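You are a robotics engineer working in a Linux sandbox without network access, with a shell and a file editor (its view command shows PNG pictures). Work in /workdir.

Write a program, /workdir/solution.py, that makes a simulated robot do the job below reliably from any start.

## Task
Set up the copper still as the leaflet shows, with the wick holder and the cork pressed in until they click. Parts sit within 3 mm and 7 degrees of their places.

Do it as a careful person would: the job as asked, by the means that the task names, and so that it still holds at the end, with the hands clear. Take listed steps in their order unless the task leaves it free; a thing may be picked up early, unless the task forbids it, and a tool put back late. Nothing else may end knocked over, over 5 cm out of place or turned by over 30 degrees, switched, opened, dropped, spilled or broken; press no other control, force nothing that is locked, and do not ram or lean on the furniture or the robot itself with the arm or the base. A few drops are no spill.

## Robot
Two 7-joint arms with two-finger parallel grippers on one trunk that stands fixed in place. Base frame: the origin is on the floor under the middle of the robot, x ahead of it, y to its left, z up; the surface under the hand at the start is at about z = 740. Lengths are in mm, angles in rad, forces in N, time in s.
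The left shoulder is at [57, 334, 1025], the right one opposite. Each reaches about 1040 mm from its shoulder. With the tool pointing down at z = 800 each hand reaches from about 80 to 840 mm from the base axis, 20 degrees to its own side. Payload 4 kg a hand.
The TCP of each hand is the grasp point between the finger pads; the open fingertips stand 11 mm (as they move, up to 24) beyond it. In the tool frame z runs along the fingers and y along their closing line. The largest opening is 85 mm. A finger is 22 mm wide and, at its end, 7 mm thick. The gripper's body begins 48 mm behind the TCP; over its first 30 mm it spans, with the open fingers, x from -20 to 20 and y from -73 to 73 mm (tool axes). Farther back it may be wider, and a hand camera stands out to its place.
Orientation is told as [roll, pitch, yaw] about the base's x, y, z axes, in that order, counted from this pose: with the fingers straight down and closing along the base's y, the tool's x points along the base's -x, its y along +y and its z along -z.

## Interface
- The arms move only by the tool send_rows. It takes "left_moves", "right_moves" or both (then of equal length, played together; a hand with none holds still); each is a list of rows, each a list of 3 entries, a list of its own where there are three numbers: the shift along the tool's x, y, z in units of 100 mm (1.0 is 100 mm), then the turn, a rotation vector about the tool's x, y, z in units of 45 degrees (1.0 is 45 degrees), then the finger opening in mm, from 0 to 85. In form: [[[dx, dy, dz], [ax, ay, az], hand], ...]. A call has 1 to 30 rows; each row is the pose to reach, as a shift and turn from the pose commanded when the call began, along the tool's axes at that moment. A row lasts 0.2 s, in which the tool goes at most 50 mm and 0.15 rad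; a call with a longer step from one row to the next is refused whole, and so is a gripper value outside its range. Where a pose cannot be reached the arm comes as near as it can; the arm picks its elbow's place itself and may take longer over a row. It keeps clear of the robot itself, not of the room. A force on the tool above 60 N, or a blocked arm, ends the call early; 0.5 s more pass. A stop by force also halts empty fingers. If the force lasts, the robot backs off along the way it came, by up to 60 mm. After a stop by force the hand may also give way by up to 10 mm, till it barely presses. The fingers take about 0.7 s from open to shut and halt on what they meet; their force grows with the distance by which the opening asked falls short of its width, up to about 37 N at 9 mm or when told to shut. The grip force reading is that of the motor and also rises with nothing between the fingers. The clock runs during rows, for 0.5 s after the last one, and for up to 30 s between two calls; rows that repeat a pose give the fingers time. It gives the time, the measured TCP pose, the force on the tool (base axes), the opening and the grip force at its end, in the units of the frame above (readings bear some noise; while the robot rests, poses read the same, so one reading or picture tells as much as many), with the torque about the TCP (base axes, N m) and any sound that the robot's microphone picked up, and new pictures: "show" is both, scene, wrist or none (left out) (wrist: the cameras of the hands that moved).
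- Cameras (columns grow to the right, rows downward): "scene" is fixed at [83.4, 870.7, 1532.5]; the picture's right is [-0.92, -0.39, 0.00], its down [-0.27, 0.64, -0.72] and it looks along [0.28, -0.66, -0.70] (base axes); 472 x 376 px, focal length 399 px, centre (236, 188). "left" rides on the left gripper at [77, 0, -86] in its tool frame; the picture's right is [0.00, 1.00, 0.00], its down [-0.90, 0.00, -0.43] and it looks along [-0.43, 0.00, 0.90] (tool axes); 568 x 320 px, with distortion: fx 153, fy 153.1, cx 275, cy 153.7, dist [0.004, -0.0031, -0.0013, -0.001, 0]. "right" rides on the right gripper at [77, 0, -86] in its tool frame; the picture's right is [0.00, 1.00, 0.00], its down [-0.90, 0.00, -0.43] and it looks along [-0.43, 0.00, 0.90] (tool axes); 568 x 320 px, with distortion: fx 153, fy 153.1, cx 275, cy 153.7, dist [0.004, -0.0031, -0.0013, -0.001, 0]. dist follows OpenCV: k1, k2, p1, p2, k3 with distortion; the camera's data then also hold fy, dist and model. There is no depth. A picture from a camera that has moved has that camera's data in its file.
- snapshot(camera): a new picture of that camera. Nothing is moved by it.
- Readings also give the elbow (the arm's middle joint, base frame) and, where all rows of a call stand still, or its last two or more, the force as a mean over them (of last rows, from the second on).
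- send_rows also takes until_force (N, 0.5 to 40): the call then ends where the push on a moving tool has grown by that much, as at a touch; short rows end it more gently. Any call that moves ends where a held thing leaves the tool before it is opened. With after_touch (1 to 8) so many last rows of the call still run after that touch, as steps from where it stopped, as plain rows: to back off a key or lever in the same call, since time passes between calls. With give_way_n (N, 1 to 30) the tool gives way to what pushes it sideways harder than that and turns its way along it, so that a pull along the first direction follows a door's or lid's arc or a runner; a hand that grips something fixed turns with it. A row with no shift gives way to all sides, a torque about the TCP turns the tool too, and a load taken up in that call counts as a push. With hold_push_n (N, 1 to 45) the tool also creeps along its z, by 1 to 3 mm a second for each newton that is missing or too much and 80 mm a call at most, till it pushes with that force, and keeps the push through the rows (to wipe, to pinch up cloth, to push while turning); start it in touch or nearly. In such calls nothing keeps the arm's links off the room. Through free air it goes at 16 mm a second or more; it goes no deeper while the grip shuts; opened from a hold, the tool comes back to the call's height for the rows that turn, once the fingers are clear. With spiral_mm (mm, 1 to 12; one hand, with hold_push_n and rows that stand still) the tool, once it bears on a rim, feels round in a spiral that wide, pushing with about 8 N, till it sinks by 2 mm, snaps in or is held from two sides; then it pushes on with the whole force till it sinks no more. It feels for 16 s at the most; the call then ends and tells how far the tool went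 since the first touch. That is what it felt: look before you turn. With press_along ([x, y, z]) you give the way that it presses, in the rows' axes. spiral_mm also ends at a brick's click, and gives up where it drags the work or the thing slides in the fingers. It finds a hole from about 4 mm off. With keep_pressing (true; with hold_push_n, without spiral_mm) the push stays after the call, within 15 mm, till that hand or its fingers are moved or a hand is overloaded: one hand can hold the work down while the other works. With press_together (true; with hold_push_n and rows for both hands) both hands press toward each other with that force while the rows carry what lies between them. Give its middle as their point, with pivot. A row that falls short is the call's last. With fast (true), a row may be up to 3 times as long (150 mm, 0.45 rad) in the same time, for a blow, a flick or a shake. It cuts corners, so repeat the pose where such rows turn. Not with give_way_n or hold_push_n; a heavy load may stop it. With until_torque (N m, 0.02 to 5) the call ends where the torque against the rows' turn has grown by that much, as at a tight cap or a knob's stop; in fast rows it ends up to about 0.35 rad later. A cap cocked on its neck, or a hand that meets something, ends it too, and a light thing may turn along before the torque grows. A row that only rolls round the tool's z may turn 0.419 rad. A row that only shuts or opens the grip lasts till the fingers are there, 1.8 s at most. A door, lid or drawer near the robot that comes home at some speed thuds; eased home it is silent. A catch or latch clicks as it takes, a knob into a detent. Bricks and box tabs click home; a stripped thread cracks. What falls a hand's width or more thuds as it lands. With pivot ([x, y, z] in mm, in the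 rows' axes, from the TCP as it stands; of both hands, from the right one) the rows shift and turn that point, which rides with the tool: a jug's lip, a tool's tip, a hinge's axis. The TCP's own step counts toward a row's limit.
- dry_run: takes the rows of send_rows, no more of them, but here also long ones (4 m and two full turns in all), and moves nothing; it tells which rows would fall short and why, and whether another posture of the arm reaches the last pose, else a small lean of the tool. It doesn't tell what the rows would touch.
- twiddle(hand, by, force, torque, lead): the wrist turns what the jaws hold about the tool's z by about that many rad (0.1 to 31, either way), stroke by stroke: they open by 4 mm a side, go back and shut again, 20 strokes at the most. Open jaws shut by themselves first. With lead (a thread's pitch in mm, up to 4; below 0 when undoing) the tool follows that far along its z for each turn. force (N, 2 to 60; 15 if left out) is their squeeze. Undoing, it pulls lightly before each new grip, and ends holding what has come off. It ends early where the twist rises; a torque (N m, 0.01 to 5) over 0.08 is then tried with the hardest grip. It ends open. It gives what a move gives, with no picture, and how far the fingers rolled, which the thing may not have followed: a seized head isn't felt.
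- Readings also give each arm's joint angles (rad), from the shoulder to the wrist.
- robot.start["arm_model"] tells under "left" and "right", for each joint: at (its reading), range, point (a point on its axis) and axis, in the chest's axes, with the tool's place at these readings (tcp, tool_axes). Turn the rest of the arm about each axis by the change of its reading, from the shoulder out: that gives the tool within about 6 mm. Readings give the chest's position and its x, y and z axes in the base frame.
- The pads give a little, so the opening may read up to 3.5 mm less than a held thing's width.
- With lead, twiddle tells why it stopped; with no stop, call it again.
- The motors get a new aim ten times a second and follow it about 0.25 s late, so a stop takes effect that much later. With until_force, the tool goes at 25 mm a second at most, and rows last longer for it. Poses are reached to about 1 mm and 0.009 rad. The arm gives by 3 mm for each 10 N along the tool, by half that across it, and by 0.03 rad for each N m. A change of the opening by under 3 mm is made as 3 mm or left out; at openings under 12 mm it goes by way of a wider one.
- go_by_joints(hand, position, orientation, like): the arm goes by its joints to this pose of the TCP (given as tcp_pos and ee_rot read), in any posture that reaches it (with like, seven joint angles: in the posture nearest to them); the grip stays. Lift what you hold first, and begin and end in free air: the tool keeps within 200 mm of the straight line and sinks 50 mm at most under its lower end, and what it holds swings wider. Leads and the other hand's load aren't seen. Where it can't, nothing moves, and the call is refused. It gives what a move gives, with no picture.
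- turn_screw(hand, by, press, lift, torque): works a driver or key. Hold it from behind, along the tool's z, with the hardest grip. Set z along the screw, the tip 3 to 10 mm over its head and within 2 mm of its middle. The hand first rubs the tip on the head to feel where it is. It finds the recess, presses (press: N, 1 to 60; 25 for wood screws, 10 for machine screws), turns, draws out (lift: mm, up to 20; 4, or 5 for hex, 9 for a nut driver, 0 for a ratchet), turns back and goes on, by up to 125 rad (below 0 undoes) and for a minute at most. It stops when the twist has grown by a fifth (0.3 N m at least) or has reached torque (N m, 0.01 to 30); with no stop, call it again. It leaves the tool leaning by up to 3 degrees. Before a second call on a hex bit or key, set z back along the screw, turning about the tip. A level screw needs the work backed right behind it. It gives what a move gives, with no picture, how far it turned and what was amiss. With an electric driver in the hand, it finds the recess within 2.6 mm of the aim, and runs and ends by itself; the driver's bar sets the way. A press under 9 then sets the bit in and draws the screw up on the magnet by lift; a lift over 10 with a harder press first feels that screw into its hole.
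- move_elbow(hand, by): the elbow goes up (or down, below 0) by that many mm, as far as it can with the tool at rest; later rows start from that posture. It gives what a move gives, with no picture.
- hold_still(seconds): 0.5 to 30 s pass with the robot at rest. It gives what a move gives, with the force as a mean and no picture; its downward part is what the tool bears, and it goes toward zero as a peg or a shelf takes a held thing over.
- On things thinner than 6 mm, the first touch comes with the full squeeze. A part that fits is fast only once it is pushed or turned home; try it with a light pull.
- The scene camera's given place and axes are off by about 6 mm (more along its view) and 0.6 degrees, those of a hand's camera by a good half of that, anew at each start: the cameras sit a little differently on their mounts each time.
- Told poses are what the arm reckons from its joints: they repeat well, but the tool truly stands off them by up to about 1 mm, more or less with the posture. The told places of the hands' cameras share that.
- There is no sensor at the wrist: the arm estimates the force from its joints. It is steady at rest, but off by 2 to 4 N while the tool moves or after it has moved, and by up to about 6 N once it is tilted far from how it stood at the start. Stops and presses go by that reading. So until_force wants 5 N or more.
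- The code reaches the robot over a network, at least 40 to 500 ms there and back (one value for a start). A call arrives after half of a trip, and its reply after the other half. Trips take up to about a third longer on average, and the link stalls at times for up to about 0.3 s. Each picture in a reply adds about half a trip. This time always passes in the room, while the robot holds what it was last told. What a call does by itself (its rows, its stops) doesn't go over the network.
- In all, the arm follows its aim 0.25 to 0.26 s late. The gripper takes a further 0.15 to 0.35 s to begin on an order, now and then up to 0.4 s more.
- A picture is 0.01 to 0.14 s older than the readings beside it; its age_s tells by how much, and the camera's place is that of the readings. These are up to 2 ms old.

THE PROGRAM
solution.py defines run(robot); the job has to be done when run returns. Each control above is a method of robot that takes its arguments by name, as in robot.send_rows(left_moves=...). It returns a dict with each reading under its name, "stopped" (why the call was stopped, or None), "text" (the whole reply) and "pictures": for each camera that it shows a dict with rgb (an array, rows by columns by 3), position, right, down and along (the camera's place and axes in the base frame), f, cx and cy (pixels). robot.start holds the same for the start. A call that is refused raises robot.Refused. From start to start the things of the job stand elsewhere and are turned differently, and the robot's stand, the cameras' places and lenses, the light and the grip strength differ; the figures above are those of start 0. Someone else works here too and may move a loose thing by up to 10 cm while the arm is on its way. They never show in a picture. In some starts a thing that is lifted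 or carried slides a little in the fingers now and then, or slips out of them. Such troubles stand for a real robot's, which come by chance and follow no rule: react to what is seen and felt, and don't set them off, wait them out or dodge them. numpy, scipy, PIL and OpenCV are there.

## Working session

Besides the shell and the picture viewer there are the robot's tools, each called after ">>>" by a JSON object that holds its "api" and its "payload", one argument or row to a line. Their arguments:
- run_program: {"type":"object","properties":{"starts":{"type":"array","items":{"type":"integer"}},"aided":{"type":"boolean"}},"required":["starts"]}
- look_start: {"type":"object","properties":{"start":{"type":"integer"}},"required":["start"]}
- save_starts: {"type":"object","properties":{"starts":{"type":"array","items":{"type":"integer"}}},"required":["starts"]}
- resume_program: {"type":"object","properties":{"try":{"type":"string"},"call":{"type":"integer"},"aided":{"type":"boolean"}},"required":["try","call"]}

Start 0 reads:
t: 0.0
left_tcp_pos: [470.9, 271.2, 1037.1]
left_ee_rot: [0.0, 0.0, 0.0]
left_force: [0.0, 0.0, 0.0]
left_torque: [0.0, 0.0, 0.0]
left_finger_gap: 85.1
left_grasp_force: 0.1
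left_joint angles: [-0.592, 0.485, -1.131, 1.546, 0.443, 1.393, 2.569]
left_elbow: [214.0, 444.1, 1400.0]
right_tcp_pos: [449.6, -96.2, 1073.5]
right_ee_rot: [0.0, -0.002, 0.002]
right_force: [0.0, 0.0, 0.0]
right_torque: [0.0, 0.0, 0.0]
right_finger_gap: 85.1
right_grasp_force: 0.1
right_joint angles: [0.223, 0.386, -0.48, 1.335, 0.176, 1.461, 2.449]
right_elbow: [213.1, -301.0, 1415.9]
chest position: [-0.1, 0.1, 1024.7]
chest axes: [[1.0, 0.0, 0.0], [0.0, 1.0, 0.0], [0.0, 0.0, 1.0]]
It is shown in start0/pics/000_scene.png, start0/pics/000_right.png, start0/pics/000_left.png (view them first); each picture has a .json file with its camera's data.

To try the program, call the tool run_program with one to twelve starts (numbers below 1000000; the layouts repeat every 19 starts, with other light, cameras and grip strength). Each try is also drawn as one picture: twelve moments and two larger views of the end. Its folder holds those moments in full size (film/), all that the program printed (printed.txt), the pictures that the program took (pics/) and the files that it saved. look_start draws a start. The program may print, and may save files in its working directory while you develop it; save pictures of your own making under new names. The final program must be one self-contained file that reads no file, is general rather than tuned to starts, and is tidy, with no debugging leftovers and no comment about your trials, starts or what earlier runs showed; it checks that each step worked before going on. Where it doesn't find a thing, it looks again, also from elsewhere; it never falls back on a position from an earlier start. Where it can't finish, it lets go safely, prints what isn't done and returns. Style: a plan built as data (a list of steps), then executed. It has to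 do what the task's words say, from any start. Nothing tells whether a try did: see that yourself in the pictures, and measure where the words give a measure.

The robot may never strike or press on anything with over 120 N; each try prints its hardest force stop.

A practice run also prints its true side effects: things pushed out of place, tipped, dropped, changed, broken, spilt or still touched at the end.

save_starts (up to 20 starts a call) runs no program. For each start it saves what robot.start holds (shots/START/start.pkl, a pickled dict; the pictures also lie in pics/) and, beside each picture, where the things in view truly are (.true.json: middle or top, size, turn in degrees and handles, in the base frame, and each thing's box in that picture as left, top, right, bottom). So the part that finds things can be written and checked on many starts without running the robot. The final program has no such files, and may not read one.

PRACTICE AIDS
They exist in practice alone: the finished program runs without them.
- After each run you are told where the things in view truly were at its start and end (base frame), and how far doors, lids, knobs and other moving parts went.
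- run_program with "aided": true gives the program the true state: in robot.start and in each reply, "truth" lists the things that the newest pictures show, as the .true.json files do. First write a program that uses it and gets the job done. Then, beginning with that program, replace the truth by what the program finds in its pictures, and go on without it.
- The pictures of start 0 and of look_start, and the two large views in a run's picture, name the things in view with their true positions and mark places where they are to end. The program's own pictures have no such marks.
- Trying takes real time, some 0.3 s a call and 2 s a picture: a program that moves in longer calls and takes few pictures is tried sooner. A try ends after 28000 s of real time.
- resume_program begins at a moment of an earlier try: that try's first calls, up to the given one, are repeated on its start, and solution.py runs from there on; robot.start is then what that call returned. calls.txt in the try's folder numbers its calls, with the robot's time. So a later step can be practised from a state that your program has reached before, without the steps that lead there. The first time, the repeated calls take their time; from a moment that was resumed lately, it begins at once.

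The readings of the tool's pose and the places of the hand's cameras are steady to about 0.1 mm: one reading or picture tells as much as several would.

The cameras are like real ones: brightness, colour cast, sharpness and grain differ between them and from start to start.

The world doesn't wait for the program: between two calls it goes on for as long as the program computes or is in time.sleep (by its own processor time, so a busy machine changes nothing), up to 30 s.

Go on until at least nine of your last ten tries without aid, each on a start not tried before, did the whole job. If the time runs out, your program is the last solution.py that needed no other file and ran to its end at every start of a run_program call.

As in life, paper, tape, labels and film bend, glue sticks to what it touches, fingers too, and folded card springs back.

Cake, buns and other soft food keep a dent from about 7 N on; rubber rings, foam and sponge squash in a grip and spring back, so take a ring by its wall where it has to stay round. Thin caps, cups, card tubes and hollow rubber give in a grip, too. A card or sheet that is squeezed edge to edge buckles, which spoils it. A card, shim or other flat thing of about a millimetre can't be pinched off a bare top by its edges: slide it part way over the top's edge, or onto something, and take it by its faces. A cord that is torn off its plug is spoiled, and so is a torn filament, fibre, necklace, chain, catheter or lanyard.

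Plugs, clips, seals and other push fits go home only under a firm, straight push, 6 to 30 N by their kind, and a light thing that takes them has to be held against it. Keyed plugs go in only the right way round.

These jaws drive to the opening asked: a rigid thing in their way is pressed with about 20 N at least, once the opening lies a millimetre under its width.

```bash
cd /workdir; ls -laR . | head -50; cat start0/pics/*.json; nproc; python3 -V
```

```text
.:
total 16
drwxr-xr-x  4 agent agent 4096 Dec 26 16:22 .
drwxr-xr-x 22 root  root  4096 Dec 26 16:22 ..
drwxr-xr-x  2 agent agent 4096 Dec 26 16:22 pics
drwxr-xr-x  3 agent agent 4096 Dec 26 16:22 start0

./pics:
total 8
drwxr-xr-x 2 agent agent 4096 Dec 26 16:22 .
drwxr-xr-x 4 agent agent 4096 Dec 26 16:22 ..

./start0:
total 12
drwxr-xr-x 3 agent agent 4096 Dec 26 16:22 .
drwxr-xr-x 4 agent agent 4096 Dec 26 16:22 ..
drwxr-xr-x 2 agent agent 4096 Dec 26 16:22 pics

./start0/pics:
total 852
drwxr-xr-x 2 agent agent   4096 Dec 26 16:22 .
drwxr-xr-x 3 agent agent   4096 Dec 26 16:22 ..
-rw-r--r-- 1 agent agent    271 Jan  1  1970 000_left.json
-rw-r--r-- 1 agent agent 271512 Jan  1  1970 000_left.png
-rw-r--r-- 1 agent agent    270 Jan  1  1970 000_right.json
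-rw-r--r-- 1 agent agent 282420 Jan  1  1970 000_right.png
-rw-r--r-- 1 agent agent    196 Jan  1  1970 000_scene.json
-rw-r--r-- 1 agent agent 293217 Jan  1  1970 000_scene.png
{"position": [394.0, 270.6, 1123.8], "right": [-0.0004, 1.0, 0.0002], "down": [0.9026, 0.0002, 0.4306], "along": [0.4306, 0.0004, -0.9026], "f": 153.0, "cx": 275.0, "cy": 153.7, "fy": 153.1, "dist": [0.004, -0.0031, -0.0013, -0.001, 0], "model": "radial", "age_s": 0.027}{"position": [373.3, -96.2, 1159.9], "right": [-0.0009, 1.0, 0.0006], "down": [0.9021, 0.0006, 0.4316], "along": [0.4316, 0.001, -0.9021], "f": 153.0, "cx": 275.0, "cy": 153.7, "fy": 153.1, "dist": [0.004, -0.0031, -0.0013, -0.001, 0], "model": "radial", "age_s": 0.037}{"position": [83.4, 870.7, 1532.5], "right": [-0.9228, -0.3853, 0.0], "down": [-0.2686, 0.6434, -0.7169], "along": [0.2762, -0.6615, -0.6972], "f": 398.8, "cx": 236.0, "cy": 188.0, "age_s": 0.036}2
Python 3.13.15
```

View /workdir/start0/pics/000_scene.png

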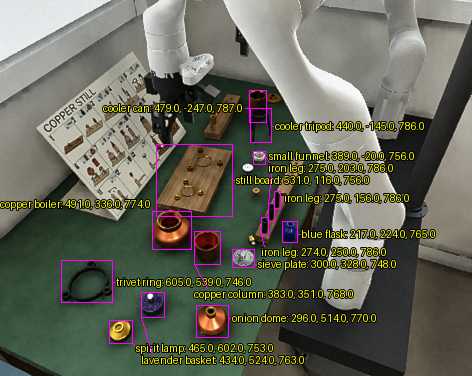

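View /workdir/start0/pics/000_right.png

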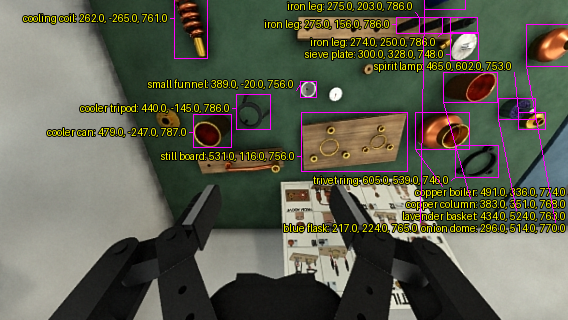

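View /workdir/start0/pics/000_left.png

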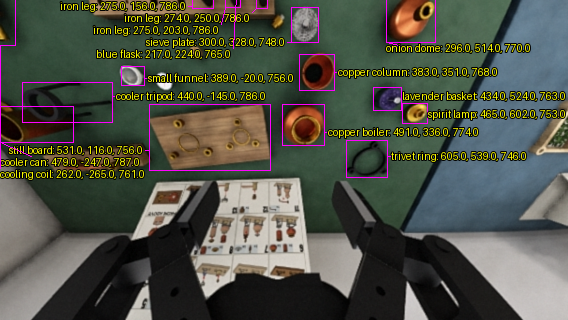

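>>> {"api": "save_starts", "payload": {
  "starts": [0,1,2,3,4,5,6,7,8,9,10,11,12,13,14,15,16,17,18]
}}

```text
shots/0: start.pkl, pics/000_scene.true.json, pics/000_right.true.json, pics/000_left.true.json
shots/1: start.pkl, pics/000_scene.true.json, pics/000_right.true.json, pics/000_left.true.json
shots/2: start.pkl, pics/000_scene.true.json, pics/000_right.true.json, pics/000_left.true.json
shots/3: start.pkl, pics/000_scene.true.json, pics/000_right.true.json, pics/000_left.true.json
shots/4: start.pkl, pics/000_scene.true.json, pics/000_right.true.json, pics/000_left.true.json
shots/5: start.pkl, pics/000_scene.true.json, pics/000_right.true.json, pics/000_left.true.json
shots/6: start.pkl, pics/000_scene.true.json, pics/000_right.true.json, pics/000_left.true.json
shots/7: start.pkl, pics/000_scene.true.json, pics/000_right.true.json, pics/000_left.true.json
shots/8: start.pkl, pics/000_scene.true.json, pics/000_right.true.json, pics/000_left.true.json
shots/9: start.pkl, pics/000_scene.true.json, pics/000_right.true.json, pics/000_left.true.json
shots/10: start.pkl, pics/000_scene.true.json, pics/000_right.true.json, pics/000_left.true.json
shots/11: start.pkl, pics/000_scene.true.json, pics/000_right.true.json, pics/000_left.true.json
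shots/12: start.pkl, pics/000_scene.true.json, pics/000_right.true.json, pics/000_left.true.json
shots/13: start.pkl, pics/000_scene.true.json, pics/000_right.true.json, pics/000_left.true.json
shots/14: start.pkl, pics/000_scene.true.json, pics/000_right.true.json, pics/000_left.true.json
shots/15: start.pkl, pics/000_scene.true.json, pics/000_right.true.json, pics/000_left.true.json
shots/16: start.pkl, pics/000_scene.true.json, pics/000_right.true.json, pics/000_left.true.json
shots/17: start.pkl, pics/000_scene.true.json, pics/000_right.true.json, pics/000_left.true.json
shots/18: start.pkl, pics/000_scene.true.json, pics/000_right.true.json, pics/000_left.true.json
```

```bash
cd /workdir; ls shots/0 shots/0/pics; cat shots/0/pics/000_scene.true.json; echo; python3 -c "
import pickle
s=pickle.load(open('shots/0/start.pkl','rb'))
for k,v in s.items():
    if k!='pictures': print(k,v)
for k,v in s['pictures'].items():
    print(k,{a:(b if a!='rgb' else b.shape) for a,b in v.items()})
"; pip list 2>/dev/null; free -g; which gcc g++ cc clang
```

```text
shots/0:
pics
start.pkl

shots/0/pics:
000_left.json
000_left.png
000_left.true.json
000_right.json
000_right.png
000_right.true.json
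000_scene.json
000_scene.png
000_scene.true.json
{"time_s": 0.0, "things": [{"name": "still board", "centre": [531.0, 116.0, 756.0], "size": [270.0, 140.0, 32.0], "yaw": 97.0, "tilt": 0, "foot_top_z": [740.0, 772.0], "box": [156, 144, 232, 216]}, {"name": "spirit lamp", "centre": [465.0, 602.0, 753.0], "size": [44.0, 44.0, 27.0], "yaw": 108.0, "tilt": 0, "foot_top_z": [740.0, 767.0], "box": [109, 320, 132, 343]}, {"name": "iron leg", "centre": [274.0, 250.0, 786.0], "size": [15.0, 15.0, 64.0], "yaw": -90.0, "tilt": 0, "foot_top_z": [754.0, 818.0], "box": [261, 217, 268, 234]}, {"name": "iron leg", "centre": [275.0, 203.0, 786.0], "size": [15.0, 15.0, 64.0], "yaw": -90.0, "tilt": 0, "foot_top_z": [754.0, 818.0], "box": [268, 203, 274, 221]}, {"name": "iron leg", "centre": [275.0, 156.0, 786.0], "size": [15.0, 15.0, 64.0], "yaw": -90.0, "tilt": 0, "foot_top_z": [754.0, 818.0], "box": [274, 191, 280, 208]}, {"name": "trivet ring", "centre": [605.0, 539.0, 746.0], "size": [109.0, 106.0, 12.0], "yaw": -30.0, "tilt": 0, "foot_top_z": [740.0, 752.0], "handles": [[627.0, 577.0, 746.0]], "box": [61, 260, 112, 302]}, {"name": "copper boiler", "centre": [491.0, 336.0, 774.0], "size": [98.0, 98.0, 69.0], "yaw": 95.0, "tilt": 0, "foot_top_z": [740.0, 809.0], "handles": [[491.0, 336.0, 801.0]], "box": [152, 211, 191, 249]}, {"name": "sieve plate", "centre": [300.0, 328.0, 748.0], "size": [52.0, 52.0, 17.0], "yaw": 86.0, "tilt": 0, "foot_top_z": [740.0, 757.0], "box": [232, 249, 254, 267]}, {"name": "copper column", "centre": [383.0, 351.0, 768.0], "size": [58.0, 58.0, 56.0], "yaw": 27.0, "tilt": 0, "foot_top_z": [740.0, 796.0], "box": [194, 231, 220, 264]}, {"name": "lavender basket", "centre": [434.0, 524.0, 763.0], "size": [48.0, 48.0, 46.0], "yaw": 78.0, "tilt": 0, "foot_top_z": [740.0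, 786.0], "box": [141, 292, 164, 317]}, {"name": "onion dome", "centre": [296.0, 514.0, 770.0], "size": [70.0, 70.0, 60.0], "yaw": -18.0, "tilt": 0, "foot_top_z": [740.0, 800.0], "handles": [[296.0, 514.0, 793.0]], "box": [196, 305, 228, 337]}, {"name": "blue flask", "centre": [217.0, 224.0, 765.0], "size": [34.0, 34.0, 50.0], "yaw": -180.0, "tilt": 0, "foot_top_z": [740.0, 790.0], "box": [282, 221, 297, 242]}, {"name": "small funnel", "centre": [389.0, -20.0, 756.0], "size": [34.0, 34.0, 33.0], "yaw": 124.0, "tilt": 0, "foot_top_z": [740.0, 773.0], "box": [253, 151, 265, 164]}, {"name": "cooler tripod", "centre": [440.0, -145.0, 786.0], "size": [75.0, 70.0, 92.0], "yaw": -7.0, "tilt": 0, "foot_top_z": [740.0, 832.0], "handles": [[439.0, -152.0, 826.0]], "box": [250, 108, 271, 142]}, {"name": "cooler can", "centre": [479.0, -247.0, 787.0], "size": [59.0, 59.0, 94.0], "yaw": -6.0, "tilt": 0, "foot_top_z": [740.0, 834.0], "box": [249, 90, 266, 122]}, {"name": "cooling coil", "centre": [262.0, -265.0, 761.0], "size": [46.0, 46.0, 126.0], "yaw": 99.0, "tilt": 90, "foot_top_z": [738.0, 784.0]}]}
stopped None
text t: 0.0
left_tcp_pos: [470.9, 271.2, 1037.1]
left_ee_rot: [0.0, 0.0, 0.0]
left_force: [0.0, 0.0, 0.0]
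left_torque: [0.0, 0.0, 0.0]
left_finger_gap: 85.1
left_grasp_force: 0.1
left_joint angles: [-0.592, 0.485, -1.131, 1.546, 0.443, 1.393, 2.569]
left_elbow: [214.0, 444.1, 1400.0]
right_tcp_pos: [449.6, -96.2, 1073.5]
right_ee_rot: [0.0, -0.002, 0.002]
right_force: [0.0, 0.0, 0.0]
right_torque: [0.0, 0.0, 0.0]
right_finger_gap: 85.1
right_grasp_force: 0.1
right_joint angles: [0.223, 0.386, -0.48, 1.335, 0.176, 1.461, 2.449]
right_elbow: [213.1, -301.0, 1415.9]
chest position: [-0.1, 0.1, 1024.7]
chest axes: [[1.0, 0.0, 0.0], [0.0, 1.0, 0.0], [0.0, 0.0, 1.0]]
t 0.0
left_tcp_pos [470.9, 271.2, 1037.1]
left_ee_rot [0.0, 0.0, 0.0]
left_force [0.0, 0.0, 0.0]
left_torque [0.0, 0.0, 0.0]
left_finger_gap 85.1
left_grasp_force 0.1
left_joint angles [-0.592, 0.485, -1.131, 1.546, 0.443, 1.393, 2.569]
left_elbow [214.0, 444.1, 1400.0]
right_tcp_pos [449.6, -96.2, 1073.5]
right_ee_rot [0.0, -0.002, 0.002]
right_force [0.0, 0.0, 0.0]
right_torque [0.0, 0.0, 0.0]
right_finger_gap 85.1
right_grasp_force 0.1
right_joint angles [0.223, 0.386, -0.48, 1.335, 0.176, 1.461, 2.449]
right_elbow [213.1, -301.0, 1415.9]
chest position [-0.1, 0.1, 1024.7]
chest axes [[1.0, 0.0, 0.0], [0.0, 1.0, 0.0], [0.0, 0.0, 1.0]]
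arm_model {'left': {'at': [-0.59219, 0.48555, -1.1301, 1.54549, 0.44331, 1.39312, 2.56895], 'range': [[-3.05433, 3.05433], [-2.19911, 2.19911], [-3.05433, 3.05433], [0.03491, 2.53073], [-3.05433, 3.05433], [-2.04204, 2.04204], [-3.05433, 3.05433]], 'point': [[60.0, 330.0, -128.4], [57.0, 334.5, 0.0], [134.9, 394.6, 186.1], [213.7, 444.3, 374.8], [383.4, 328.1, 340.7], [471.0, 271.4, 322.0], [470.9, 271.3, 154.5]], 'axis': [[0.0, 0.0, -1.0], [-0.5582, 0.8297, 0.0], [0.3873, 0.2606, 0.8844], [0.4256, 0.8004, -0.4222], [0.8274, -0.5331, -0.1767], [0.5417, 0.8406, 0.0001], [0.0001, 0.0, -1.0]], 'slides': [False, False, False, False, False, False, False], 'tcp': [470.9, 271.3, 12.5], 'tool_axes': [[-1.0, -0.0003, -0.0001], [-0.0003, 1.0, 0.0], [0.0001, 0.0, -1.0]]}, 'right': {'at': [0.22427, 0.38537, -0.48031, 1.33553, 0.17575, 1.46102, 2.4494], 'range': [[-3.05433, 3.05433], [-2.19911, 2.19911], [-3.05433, 3.05433], [0.03491, 2.53073], [-3.05433, 3.05433], [-2.04204, 2.04204], [-3.05433, 3.05433]], 'point': [[60.0, -330.0, -128.4], [61.2, -335.2, 0.0], [139.7, -323.9, 194.9], [212.9, -301.4, 391.0], [368.4, -164.1, 369.6], [449.3, -96.6, 358.1], [449.3, -96.4, 190.7]], 'axis': [[0.0, 0.0, 1.0], [-0.2224, 0.975, 0.0], [-0.3665, -0.0836, -0.9266], [-0.6147, 0.7694, 0.1737], [-0.7647, -0.6353, 0.1081], [-0.6391, 0.7692, -0.0001], [-0.0012, -0.0008, 1.0]], 'slides': [False, False, False, False, False, False, False], 'tcp': [449.5, -96.2, 48.6], 'tool_axes': [[-1.0, -0.001, -0.0012], [-0.001, 1.0, 0.0008], [0.0012, 0.0008, -1.0]]}}
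scene {'position': array([  83.4,  870.7, 1532.5]), 'right': array([-0.9228, -0.3853,  0.    ]), 'down': array([-0.2686,  0.6434, -0.7169]), 'along': array([ 0.2762, -0.6615, -0.6972]), 'f': 398.8, 'cx': 236.0, 'cy': 188.0, 'age_s': 0.036, 'rgb': (376, 472, 3)}
right {'position': array([ 373.3,  -96.2, 1159.9]), 'right': array([-9.e-04,  1.e+00,  6.e-04]), 'down': array([9.021e-01, 6.000e-04, 4.316e-01]), 'along': array([ 0.4316,  0.001 , -0.9021]), 'f': 153.0, 'cx': 275.0, 'cy': 153.7, 'fy': 153.1, 'dist': array([ 0.004 , -0.0031, -0.0013, -0.001 ,  0.    ]), 'model': 'radial', 'age_s': 0.037, 'rgb': (320, 568, 3)}
left {'position': array([ 394. ,  270.6, 1123.8]), 'right': array([-4.e-04,  1.e+00,  2.e-04]), 'down': array([9.026e-01, 2.000e-04, 4.306e-01]), 'along': array([ 4.306e-01,  4.000e-04, -9.026e-01]), 'f': 153.0, 'cx': 275.0, 'cy': 153.7, 'fy': 153.1, 'dist': array([ 0.004 , -0.0031, -0.0013, -0.001 ,  0.    ]), 'model': 'radial', 'age_s': 0.027, 'rgb': (320, 568, 3)}
               total        used        free      shared  buff/cache   available
Mem:               3           0           3           0           0           3
Swap:              0           0           0which: no gcc in (/usr/local/sbin:/usr/local/bin:/usr/sbin:/usr/bin:/sbin:/bin)
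which: no g++ in (/usr/local/sbin:/usr/local/bin:/usr/sbin:/usr/bin:/sbin:/bin)
which: no cc in (/usr/local/sbin:/usr/local/bin:/usr/sbin:/usr/bin:/sbin:/bin)
which: no clang in (/usr/local/sbin:/usr/local/bin:/usr/sbin:/usr/bin:/sbin:/bin)
```

```bash
cd /workdir; mkdir -p v; python3 -c "
import pickle,cv2,numpy as np,scipy
print(cv2.__version__, np.__version__, scipy.__version__)
s=pickle.load(open('shots/0/start.pkl','rb'))
for k,v in s['pictures'].items():
    cv2.imwrite(f'v/s0_{k}.png',cv2.resize(v['rgb'][:,:,::-1],None,fx=3,fy=3,interpolation=cv2.INTER_CUBIC))
"; python3 -c "
import pkgutil
print([m.name for m in pkgutil.iter_modules() if 'site-packages' in str(m.module_finder)])"; cat shots/0/pics/000_right.true.json;  df -h /workdir
```

```text
4.12.0 2.3.5 1.16.1
['OpenGL', 'PIL', 'absl', 'etils', 'fsspec', 'glfw', 'importlib_resources', 'mujoco', 'numpy', 'scipy', 'typing_extensions', 'zipp']
{"time_s": 0.0, "things": [{"name": "still board", "centre": [531.0, 116.0, 756.0], "size": [270.0, 140.0, 32.0], "yaw": 97.0, "tilt": 0, "foot_top_z": [740.0, 772.0], "box": [301, 112, 407, 171]}, {"name": "spirit lamp", "centre": [465.0, 602.0, 753.0], "size": [44.0, 44.0, 27.0], "yaw": 108.0, "tilt": 0, "foot_top_z": [740.0, 767.0], "box": [518, 112, 545, 129]}, {"name": "iron leg", "centre": [274.0, 250.0, 786.0], "size": [15.0, 15.0, 64.0], "yaw": -90.0, "tilt": 0, "foot_top_z": [754.0, 818.0], "box": [442, 17, 477, 33]}, {"name": "iron leg", "centre": [275.0, 203.0, 786.0], "size": [15.0, 15.0, 64.0], "yaw": -90.0, "tilt": 0, "foot_top_z": [754.0, 818.0], "box": [419, 17, 450, 33]}, {"name": "iron leg", "centre": [275.0, 156.0, 786.0], "size": [15.0, 15.0, 64.0], "yaw": -90.0, "tilt": 0, "foot_top_z": [754.0, 818.0], "box": [396, 17, 424, 33]}, {"name": "trivet ring",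 "centre": [605.0, 539.0, 746.0], "size": [109.0, 106.0, 12.0], "yaw": -30.0, "tilt": 0, "foot_top_z": [740.0, 752.0], "handles": [[627.0, 577.0, 746.0]], "box": [455, 145, 498, 177]}, {"name": "copper boiler", "centre": [491.0, 336.0, 774.0], "size": [98.0, 98.0, 69.0], "yaw": 95.0, "tilt": 0, "foot_top_z": [740.0, 809.0], "handles": [[491.0, 336.0, 801.0]], "box": [415, 112, 469, 149]}, {"name": "sieve plate", "centre": [300.0, 328.0, 748.0], "size": [52.0, 52.0, 17.0], "yaw": 86.0, "tilt": 0, "foot_top_z": [740.0, 757.0], "box": [450, 32, 478, 60]}, {"name": "copper column", "centre": [383.0, 351.0, 768.0], "size": [58.0, 58.0, 56.0], "yaw": 27.0, "tilt": 0, "foot_top_z": [740.0, 796.0], "box": [443, 72, 497, 102]}, {"name": "lavender basket", "centre": [434.0, 524.0, 763.0], "size": [48.0, 48.0, 46.0], "yaw": 78.0, "tilt": 0, "foot_top_z": [740.0, 786.0], "box": [498, 98, 535, 119]}, {"name": "onion dome", "centre": [296.0, 514.0, 770.0], "size": [70.0, 70.0, 60.0], "yaw": -18.0, "tilt": 0, "foot_top_z": [740.0, 800.0], "handles": [[296.0, 514.0, 793.0]], "box": [526, 24, 585, 66]}, {"name": "blue flask", "centre": [217.0, 224.0, 765.0], "size": [34.0, 34.0, 50.0], "yaw": -180.0, "tilt": 0, "foot_top_z": [740.0, 790.0], "box": [424, -24, 465, 9]}, {"name": "small funnel", "centre": [389.0, -20.0, 756.0], "size": [34.0, 34.0, 33.0], "yaw": 124.0, "tilt": 0, "foot_top_z": [740.0, 773.0], "box": [300, 81, 316, 97]}, {"name": "cooler tripod", "centre": [440.0, -145.0, 786.0], "size": [75.0, 70.0, 92.0], "yaw": -7.0, "tilt": 0, "foot_top_z": [740.0, 832.0], "handles": [[439.0, -152.0, 826.0]], "box": [236, 94, 270, 129]}, {"name": "cooler can", "centre": [479.0, -247.0, 787.0], "size": [59.0, 59.0, 94.0], "yaw": -6.0, "tilt": 0, "foot_top_z": [740.0, 834.0], "box": [193,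 114, 231, 147]}, {"name": "cooling coil", "centre": [262.0, -265.0, 761.0], "size": [46.0, 46.0, 126.0], "yaw": 99.0, "tilt": 90, "foot_top_z": [738.0, 784.0], "box": [174, -23, 207, 58]}]}Filesystem      Size  Used Avail Use% Mounted on
/dev/vda        252G  1.4G   80G   2% /
```

View /workdir/v/s0_scene.png

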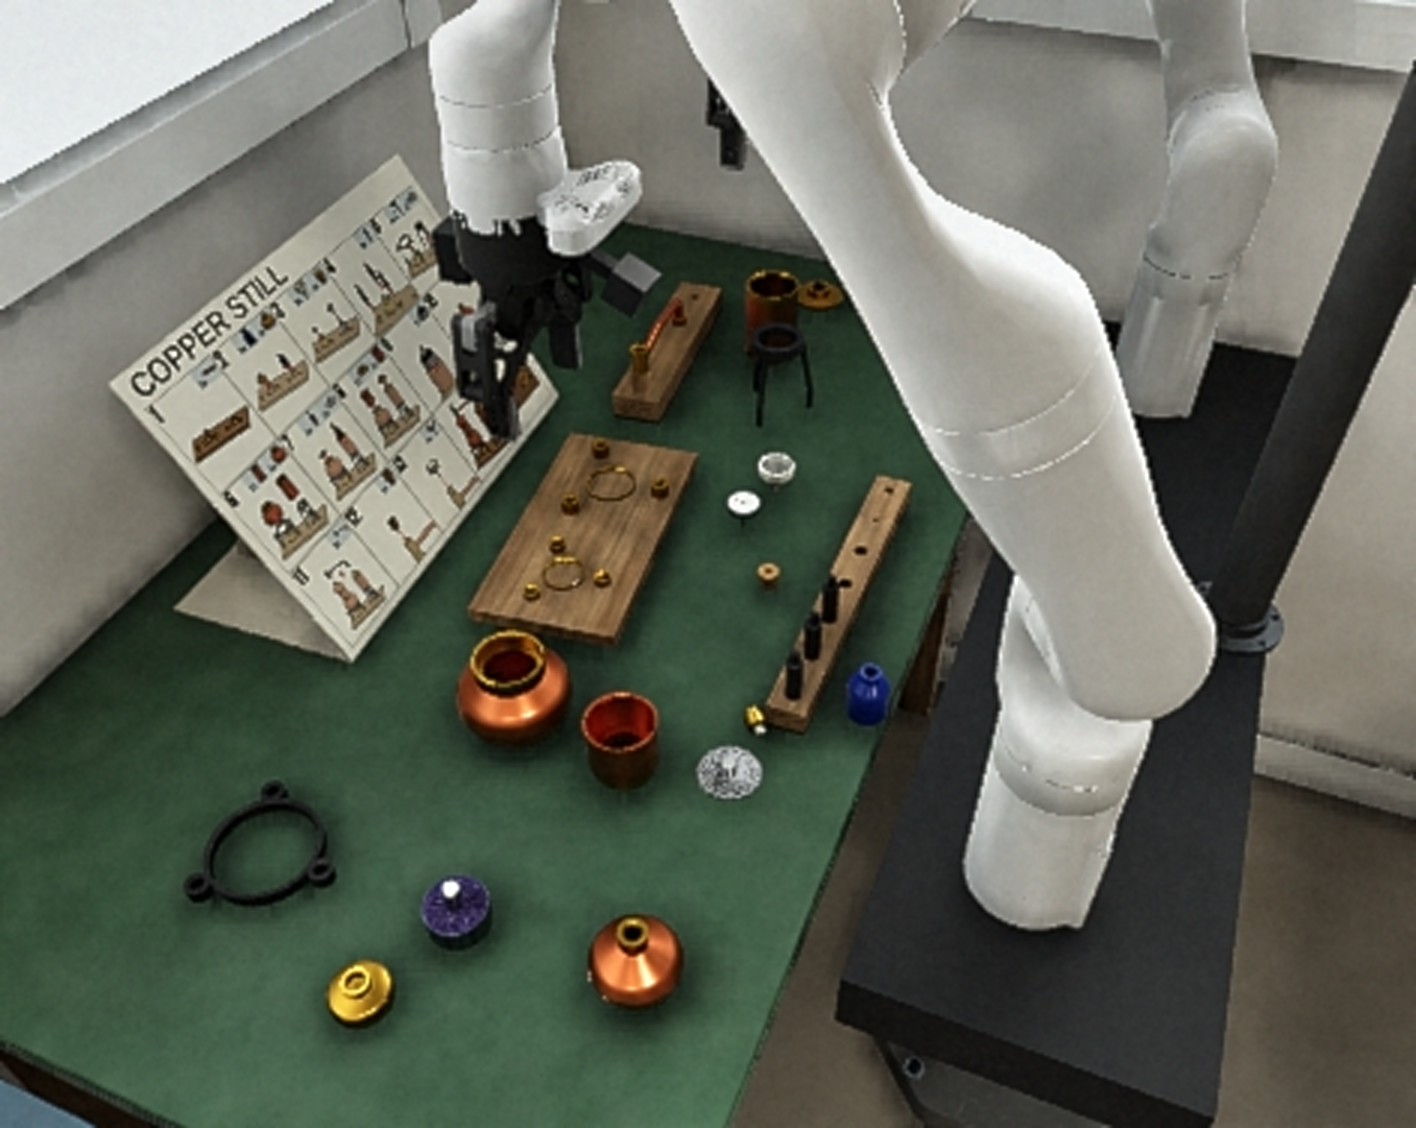

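View /workdir/v/s0_right.png

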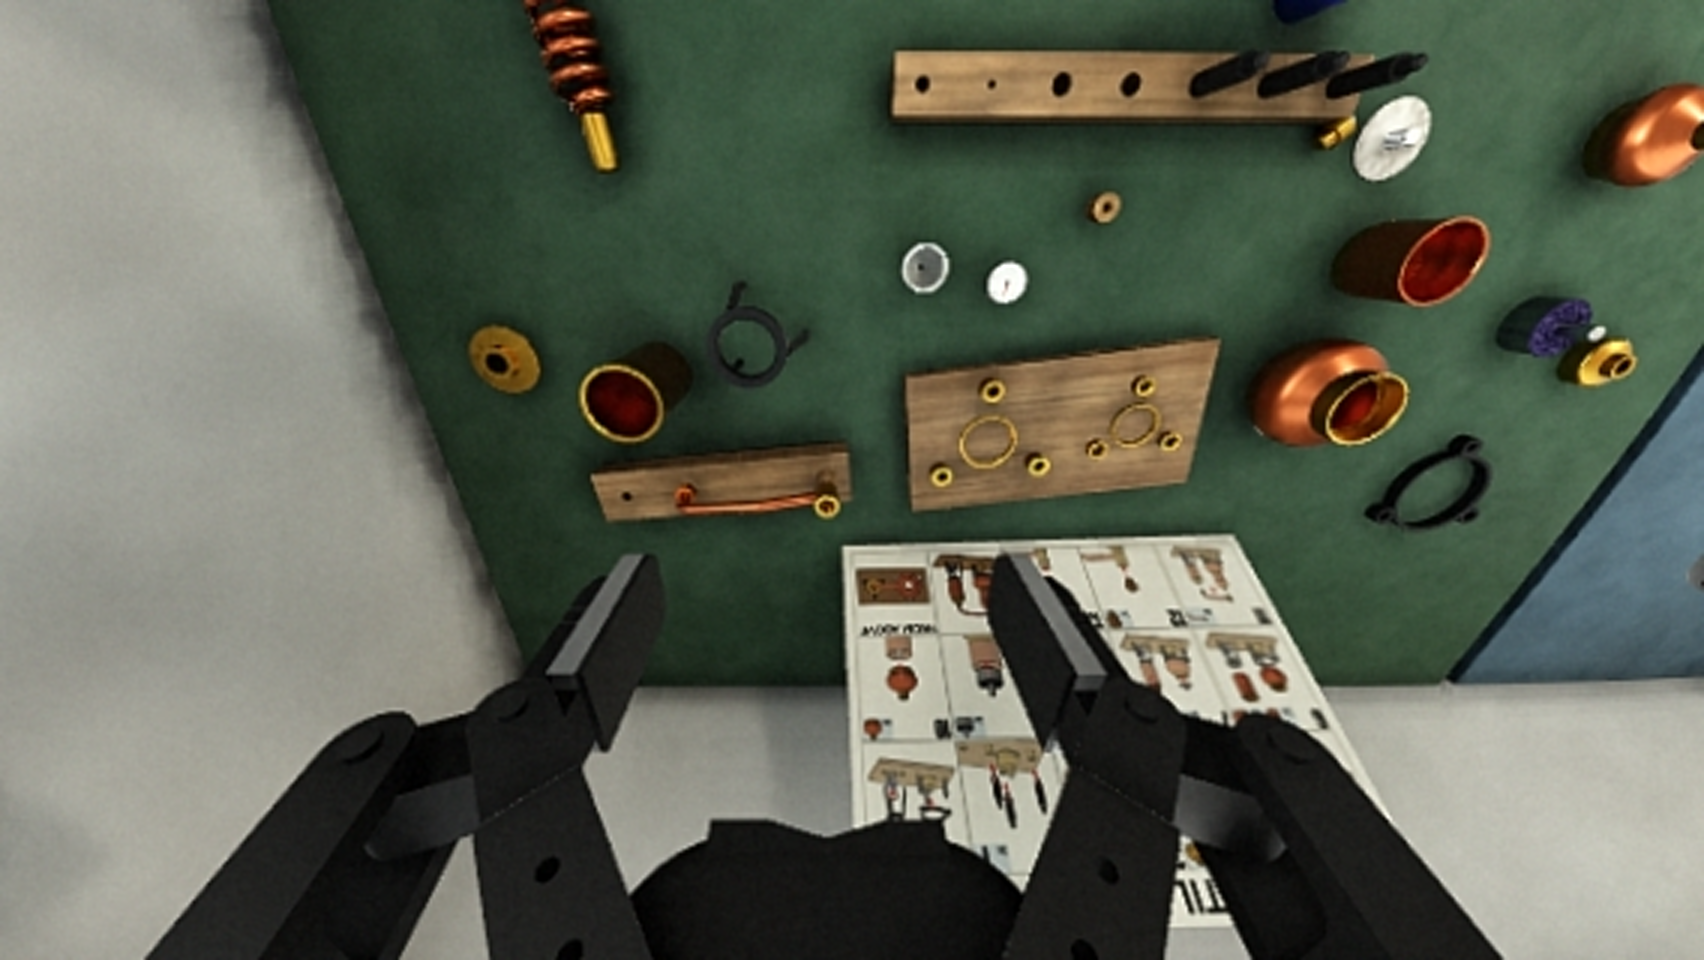

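```bash
cd /workdir; python3 -c "
import pickle,cv2,numpy as np
ims=[]
for i in range(19):
    s=pickle.load(open(f'shots/{i}/start.pkl','rb'))
    im=s['pictures']['scene']['rgb'][:,:,::-1].copy()
    print(i,im.shape,s['pictures']['scene']['position'],s['pictures']['scene']['f'],s['left_tcp_pos'],s['right_tcp_pos'],s['chest position'],s['pictures']['left']['f'],s['pictures']['left']['rgb'].shape)
    cv2.putText(im,str(i),(5,25),0,0.8,(0,0,255),2)
    ims.append(im)
ims.append(ims[0]*0)
for k in range(2):
    sub=ims[k*12:(k+1)*12]
    while len(sub)%4: sub.append(ims[0]*0)
    cv2.imwrite(f'v/m{k}.png',np.vstack([np.hstack(sub[j:j+4]) for j in range(0,len(sub),4)]))
"
```

```text
0 (376, 472, 3) [  83.4  870.7 1532.5] 398.8 [470.9, 271.2, 1037.1] [449.6, -96.2, 1073.5] [-0.1, 0.1, 1024.7] 153.0 (320, 568, 3)
1 (376, 472, 3) [ 270.6  703.5 1687.3] 368.3 [422.4, 179.8, 1078.6] [517.0, -166.7, 998.7] [-0.1, -0.1, 1024.8] 153.0 (320, 568, 3)
2 (376, 472, 3) [ -48.4 1009.1 1720.8] 516.5 [518.7, 161.7, 1018.3] [532.7, -331.3, 1004.3] [0.0, -0.1, 1024.8] 153.0 (320, 568, 3)
3 (376, 472, 3) [ 135.    69.5 1859.8] 419.3 [464.3, 282.7, 1033.2] [422.8, -181.2, 1080.6] [-0.1, 0.1, 1024.8] 153.0 (320, 568, 3)
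4 (376, 472, 3) [  14.4   83.3 1866.6] 413.6 [493.0, 227.7, 1026.3] [525.4, -135.9, 1033.0] [0.2, 0.0, 1024.7] 153.0 (320, 568, 3)
5 (376, 472, 3) [ 315.5  787.6 1519.9] 354.2 [427.7, 168.6, 1088.2] [489.2, -236.6, 1071.2] [-0.1, 0.1, 1024.7] 153.0 (320, 568, 3)
6 (376, 472, 3) [  85.4 -324.3 2192.7] 497.3 [426.8, 173.3, 1079.2] [565.5, -325.7, 990.2] [-0.2, -0.1, 1024.9] 153.0 (320, 568, 3)
7 (376, 472, 3) [ 201.7  955.8 1161.5] 441.0 [530.2, 118.2, 1000.2] [443.0, -315.1, 1082.2] [-0.2, -0.0, 1024.8] 153.0 (320, 568, 3)
8 (376, 472, 3) [ 162.4  809.8 1578.7] 399.3 [494.2, 226.6, 1041.6] [499.2, -215.8, 1050.2] [0.1, -0.1, 1024.8] 153.0 (320, 568, 3)
9 (376, 472, 3) [ 256.5  899.  1438.3] 422.5 [439.3, 134.5, 1053.3] [477.9, -259.2, 1046.6] [0.0, 0.1, 1024.7] 153.0 (320, 568, 3)
10 (376, 472, 3) [ 360.4  861.4 1187.2] 443.0 [503.1, 205.3, 997.9] [529.5, -247.3, 982.7] [-0.0, 0.1, 1024.8] 153.0 (320, 568, 3)
11 (376, 472, 3) [-416.2 1340.5 1997.7] 516.5 [498.1, 217.3, 1059.3] [492.8, -229.3, 1025.4] [0.2, -0.2, 1024.7] 153.0 (320, 568, 3)
12 (376, 472, 3) [-516.9 1396.6 1637.2] 516.5 [485.8, 244.2, 1019.2] [478.2, -259.7, 1045.6] [0.0, 0.0, 1024.8] 153.0 (320, 568, 3)
13 (376, 472, 3) [  30.7  660.5 1549.2] 434.4 [537.2, 411.9, 999.7] [535.3, -93.0, 988.1] [0.2, -0.0, 1024.9] 153.0 (320, 568, 3)
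14 (376, 472, 3) [ 149.8  695.3 1583.1] 375.3 [374.5, 37.8, 1038.9] [468.1, -434.5, 1092.1] [-0.1, 0.2, 1024.7] 153.0 (320, 568, 3)
15 (376, 472, 3) [-349.3 1629.3 2345.3] 516.5 [500.7, 210.2, 985.9] [485.3, -245.2, 1005.6] [-0.1, 0.1, 1024.8] 153.0 (320, 568, 3)
16 (376, 472, 3) [ 142.3  875.5 1477. ] 476.7 [503.2, 204.8, 1027.8] [494.5, -224.6, 1038.8] [-0.1, 0.2, 1024.8] 153.0 (320, 568, 3)
17 (376, 472, 3) [ 162.   753.1 1437.7] 383.6 [437.8, 142.2, 1045.9] [475.3, -264.2, 1070.1] [-0.0, -0.0, 1024.7] 153.0 (320, 568, 3)
18 (376, 472, 3) [  39.8   -8.9 1906.8] 402.9 [440.6, 131.2, 1056.5] [412.1, -202.6, 1083.8] [-0.1, 0.1, 1024.8] 153.0 (320, 568, 3)
```

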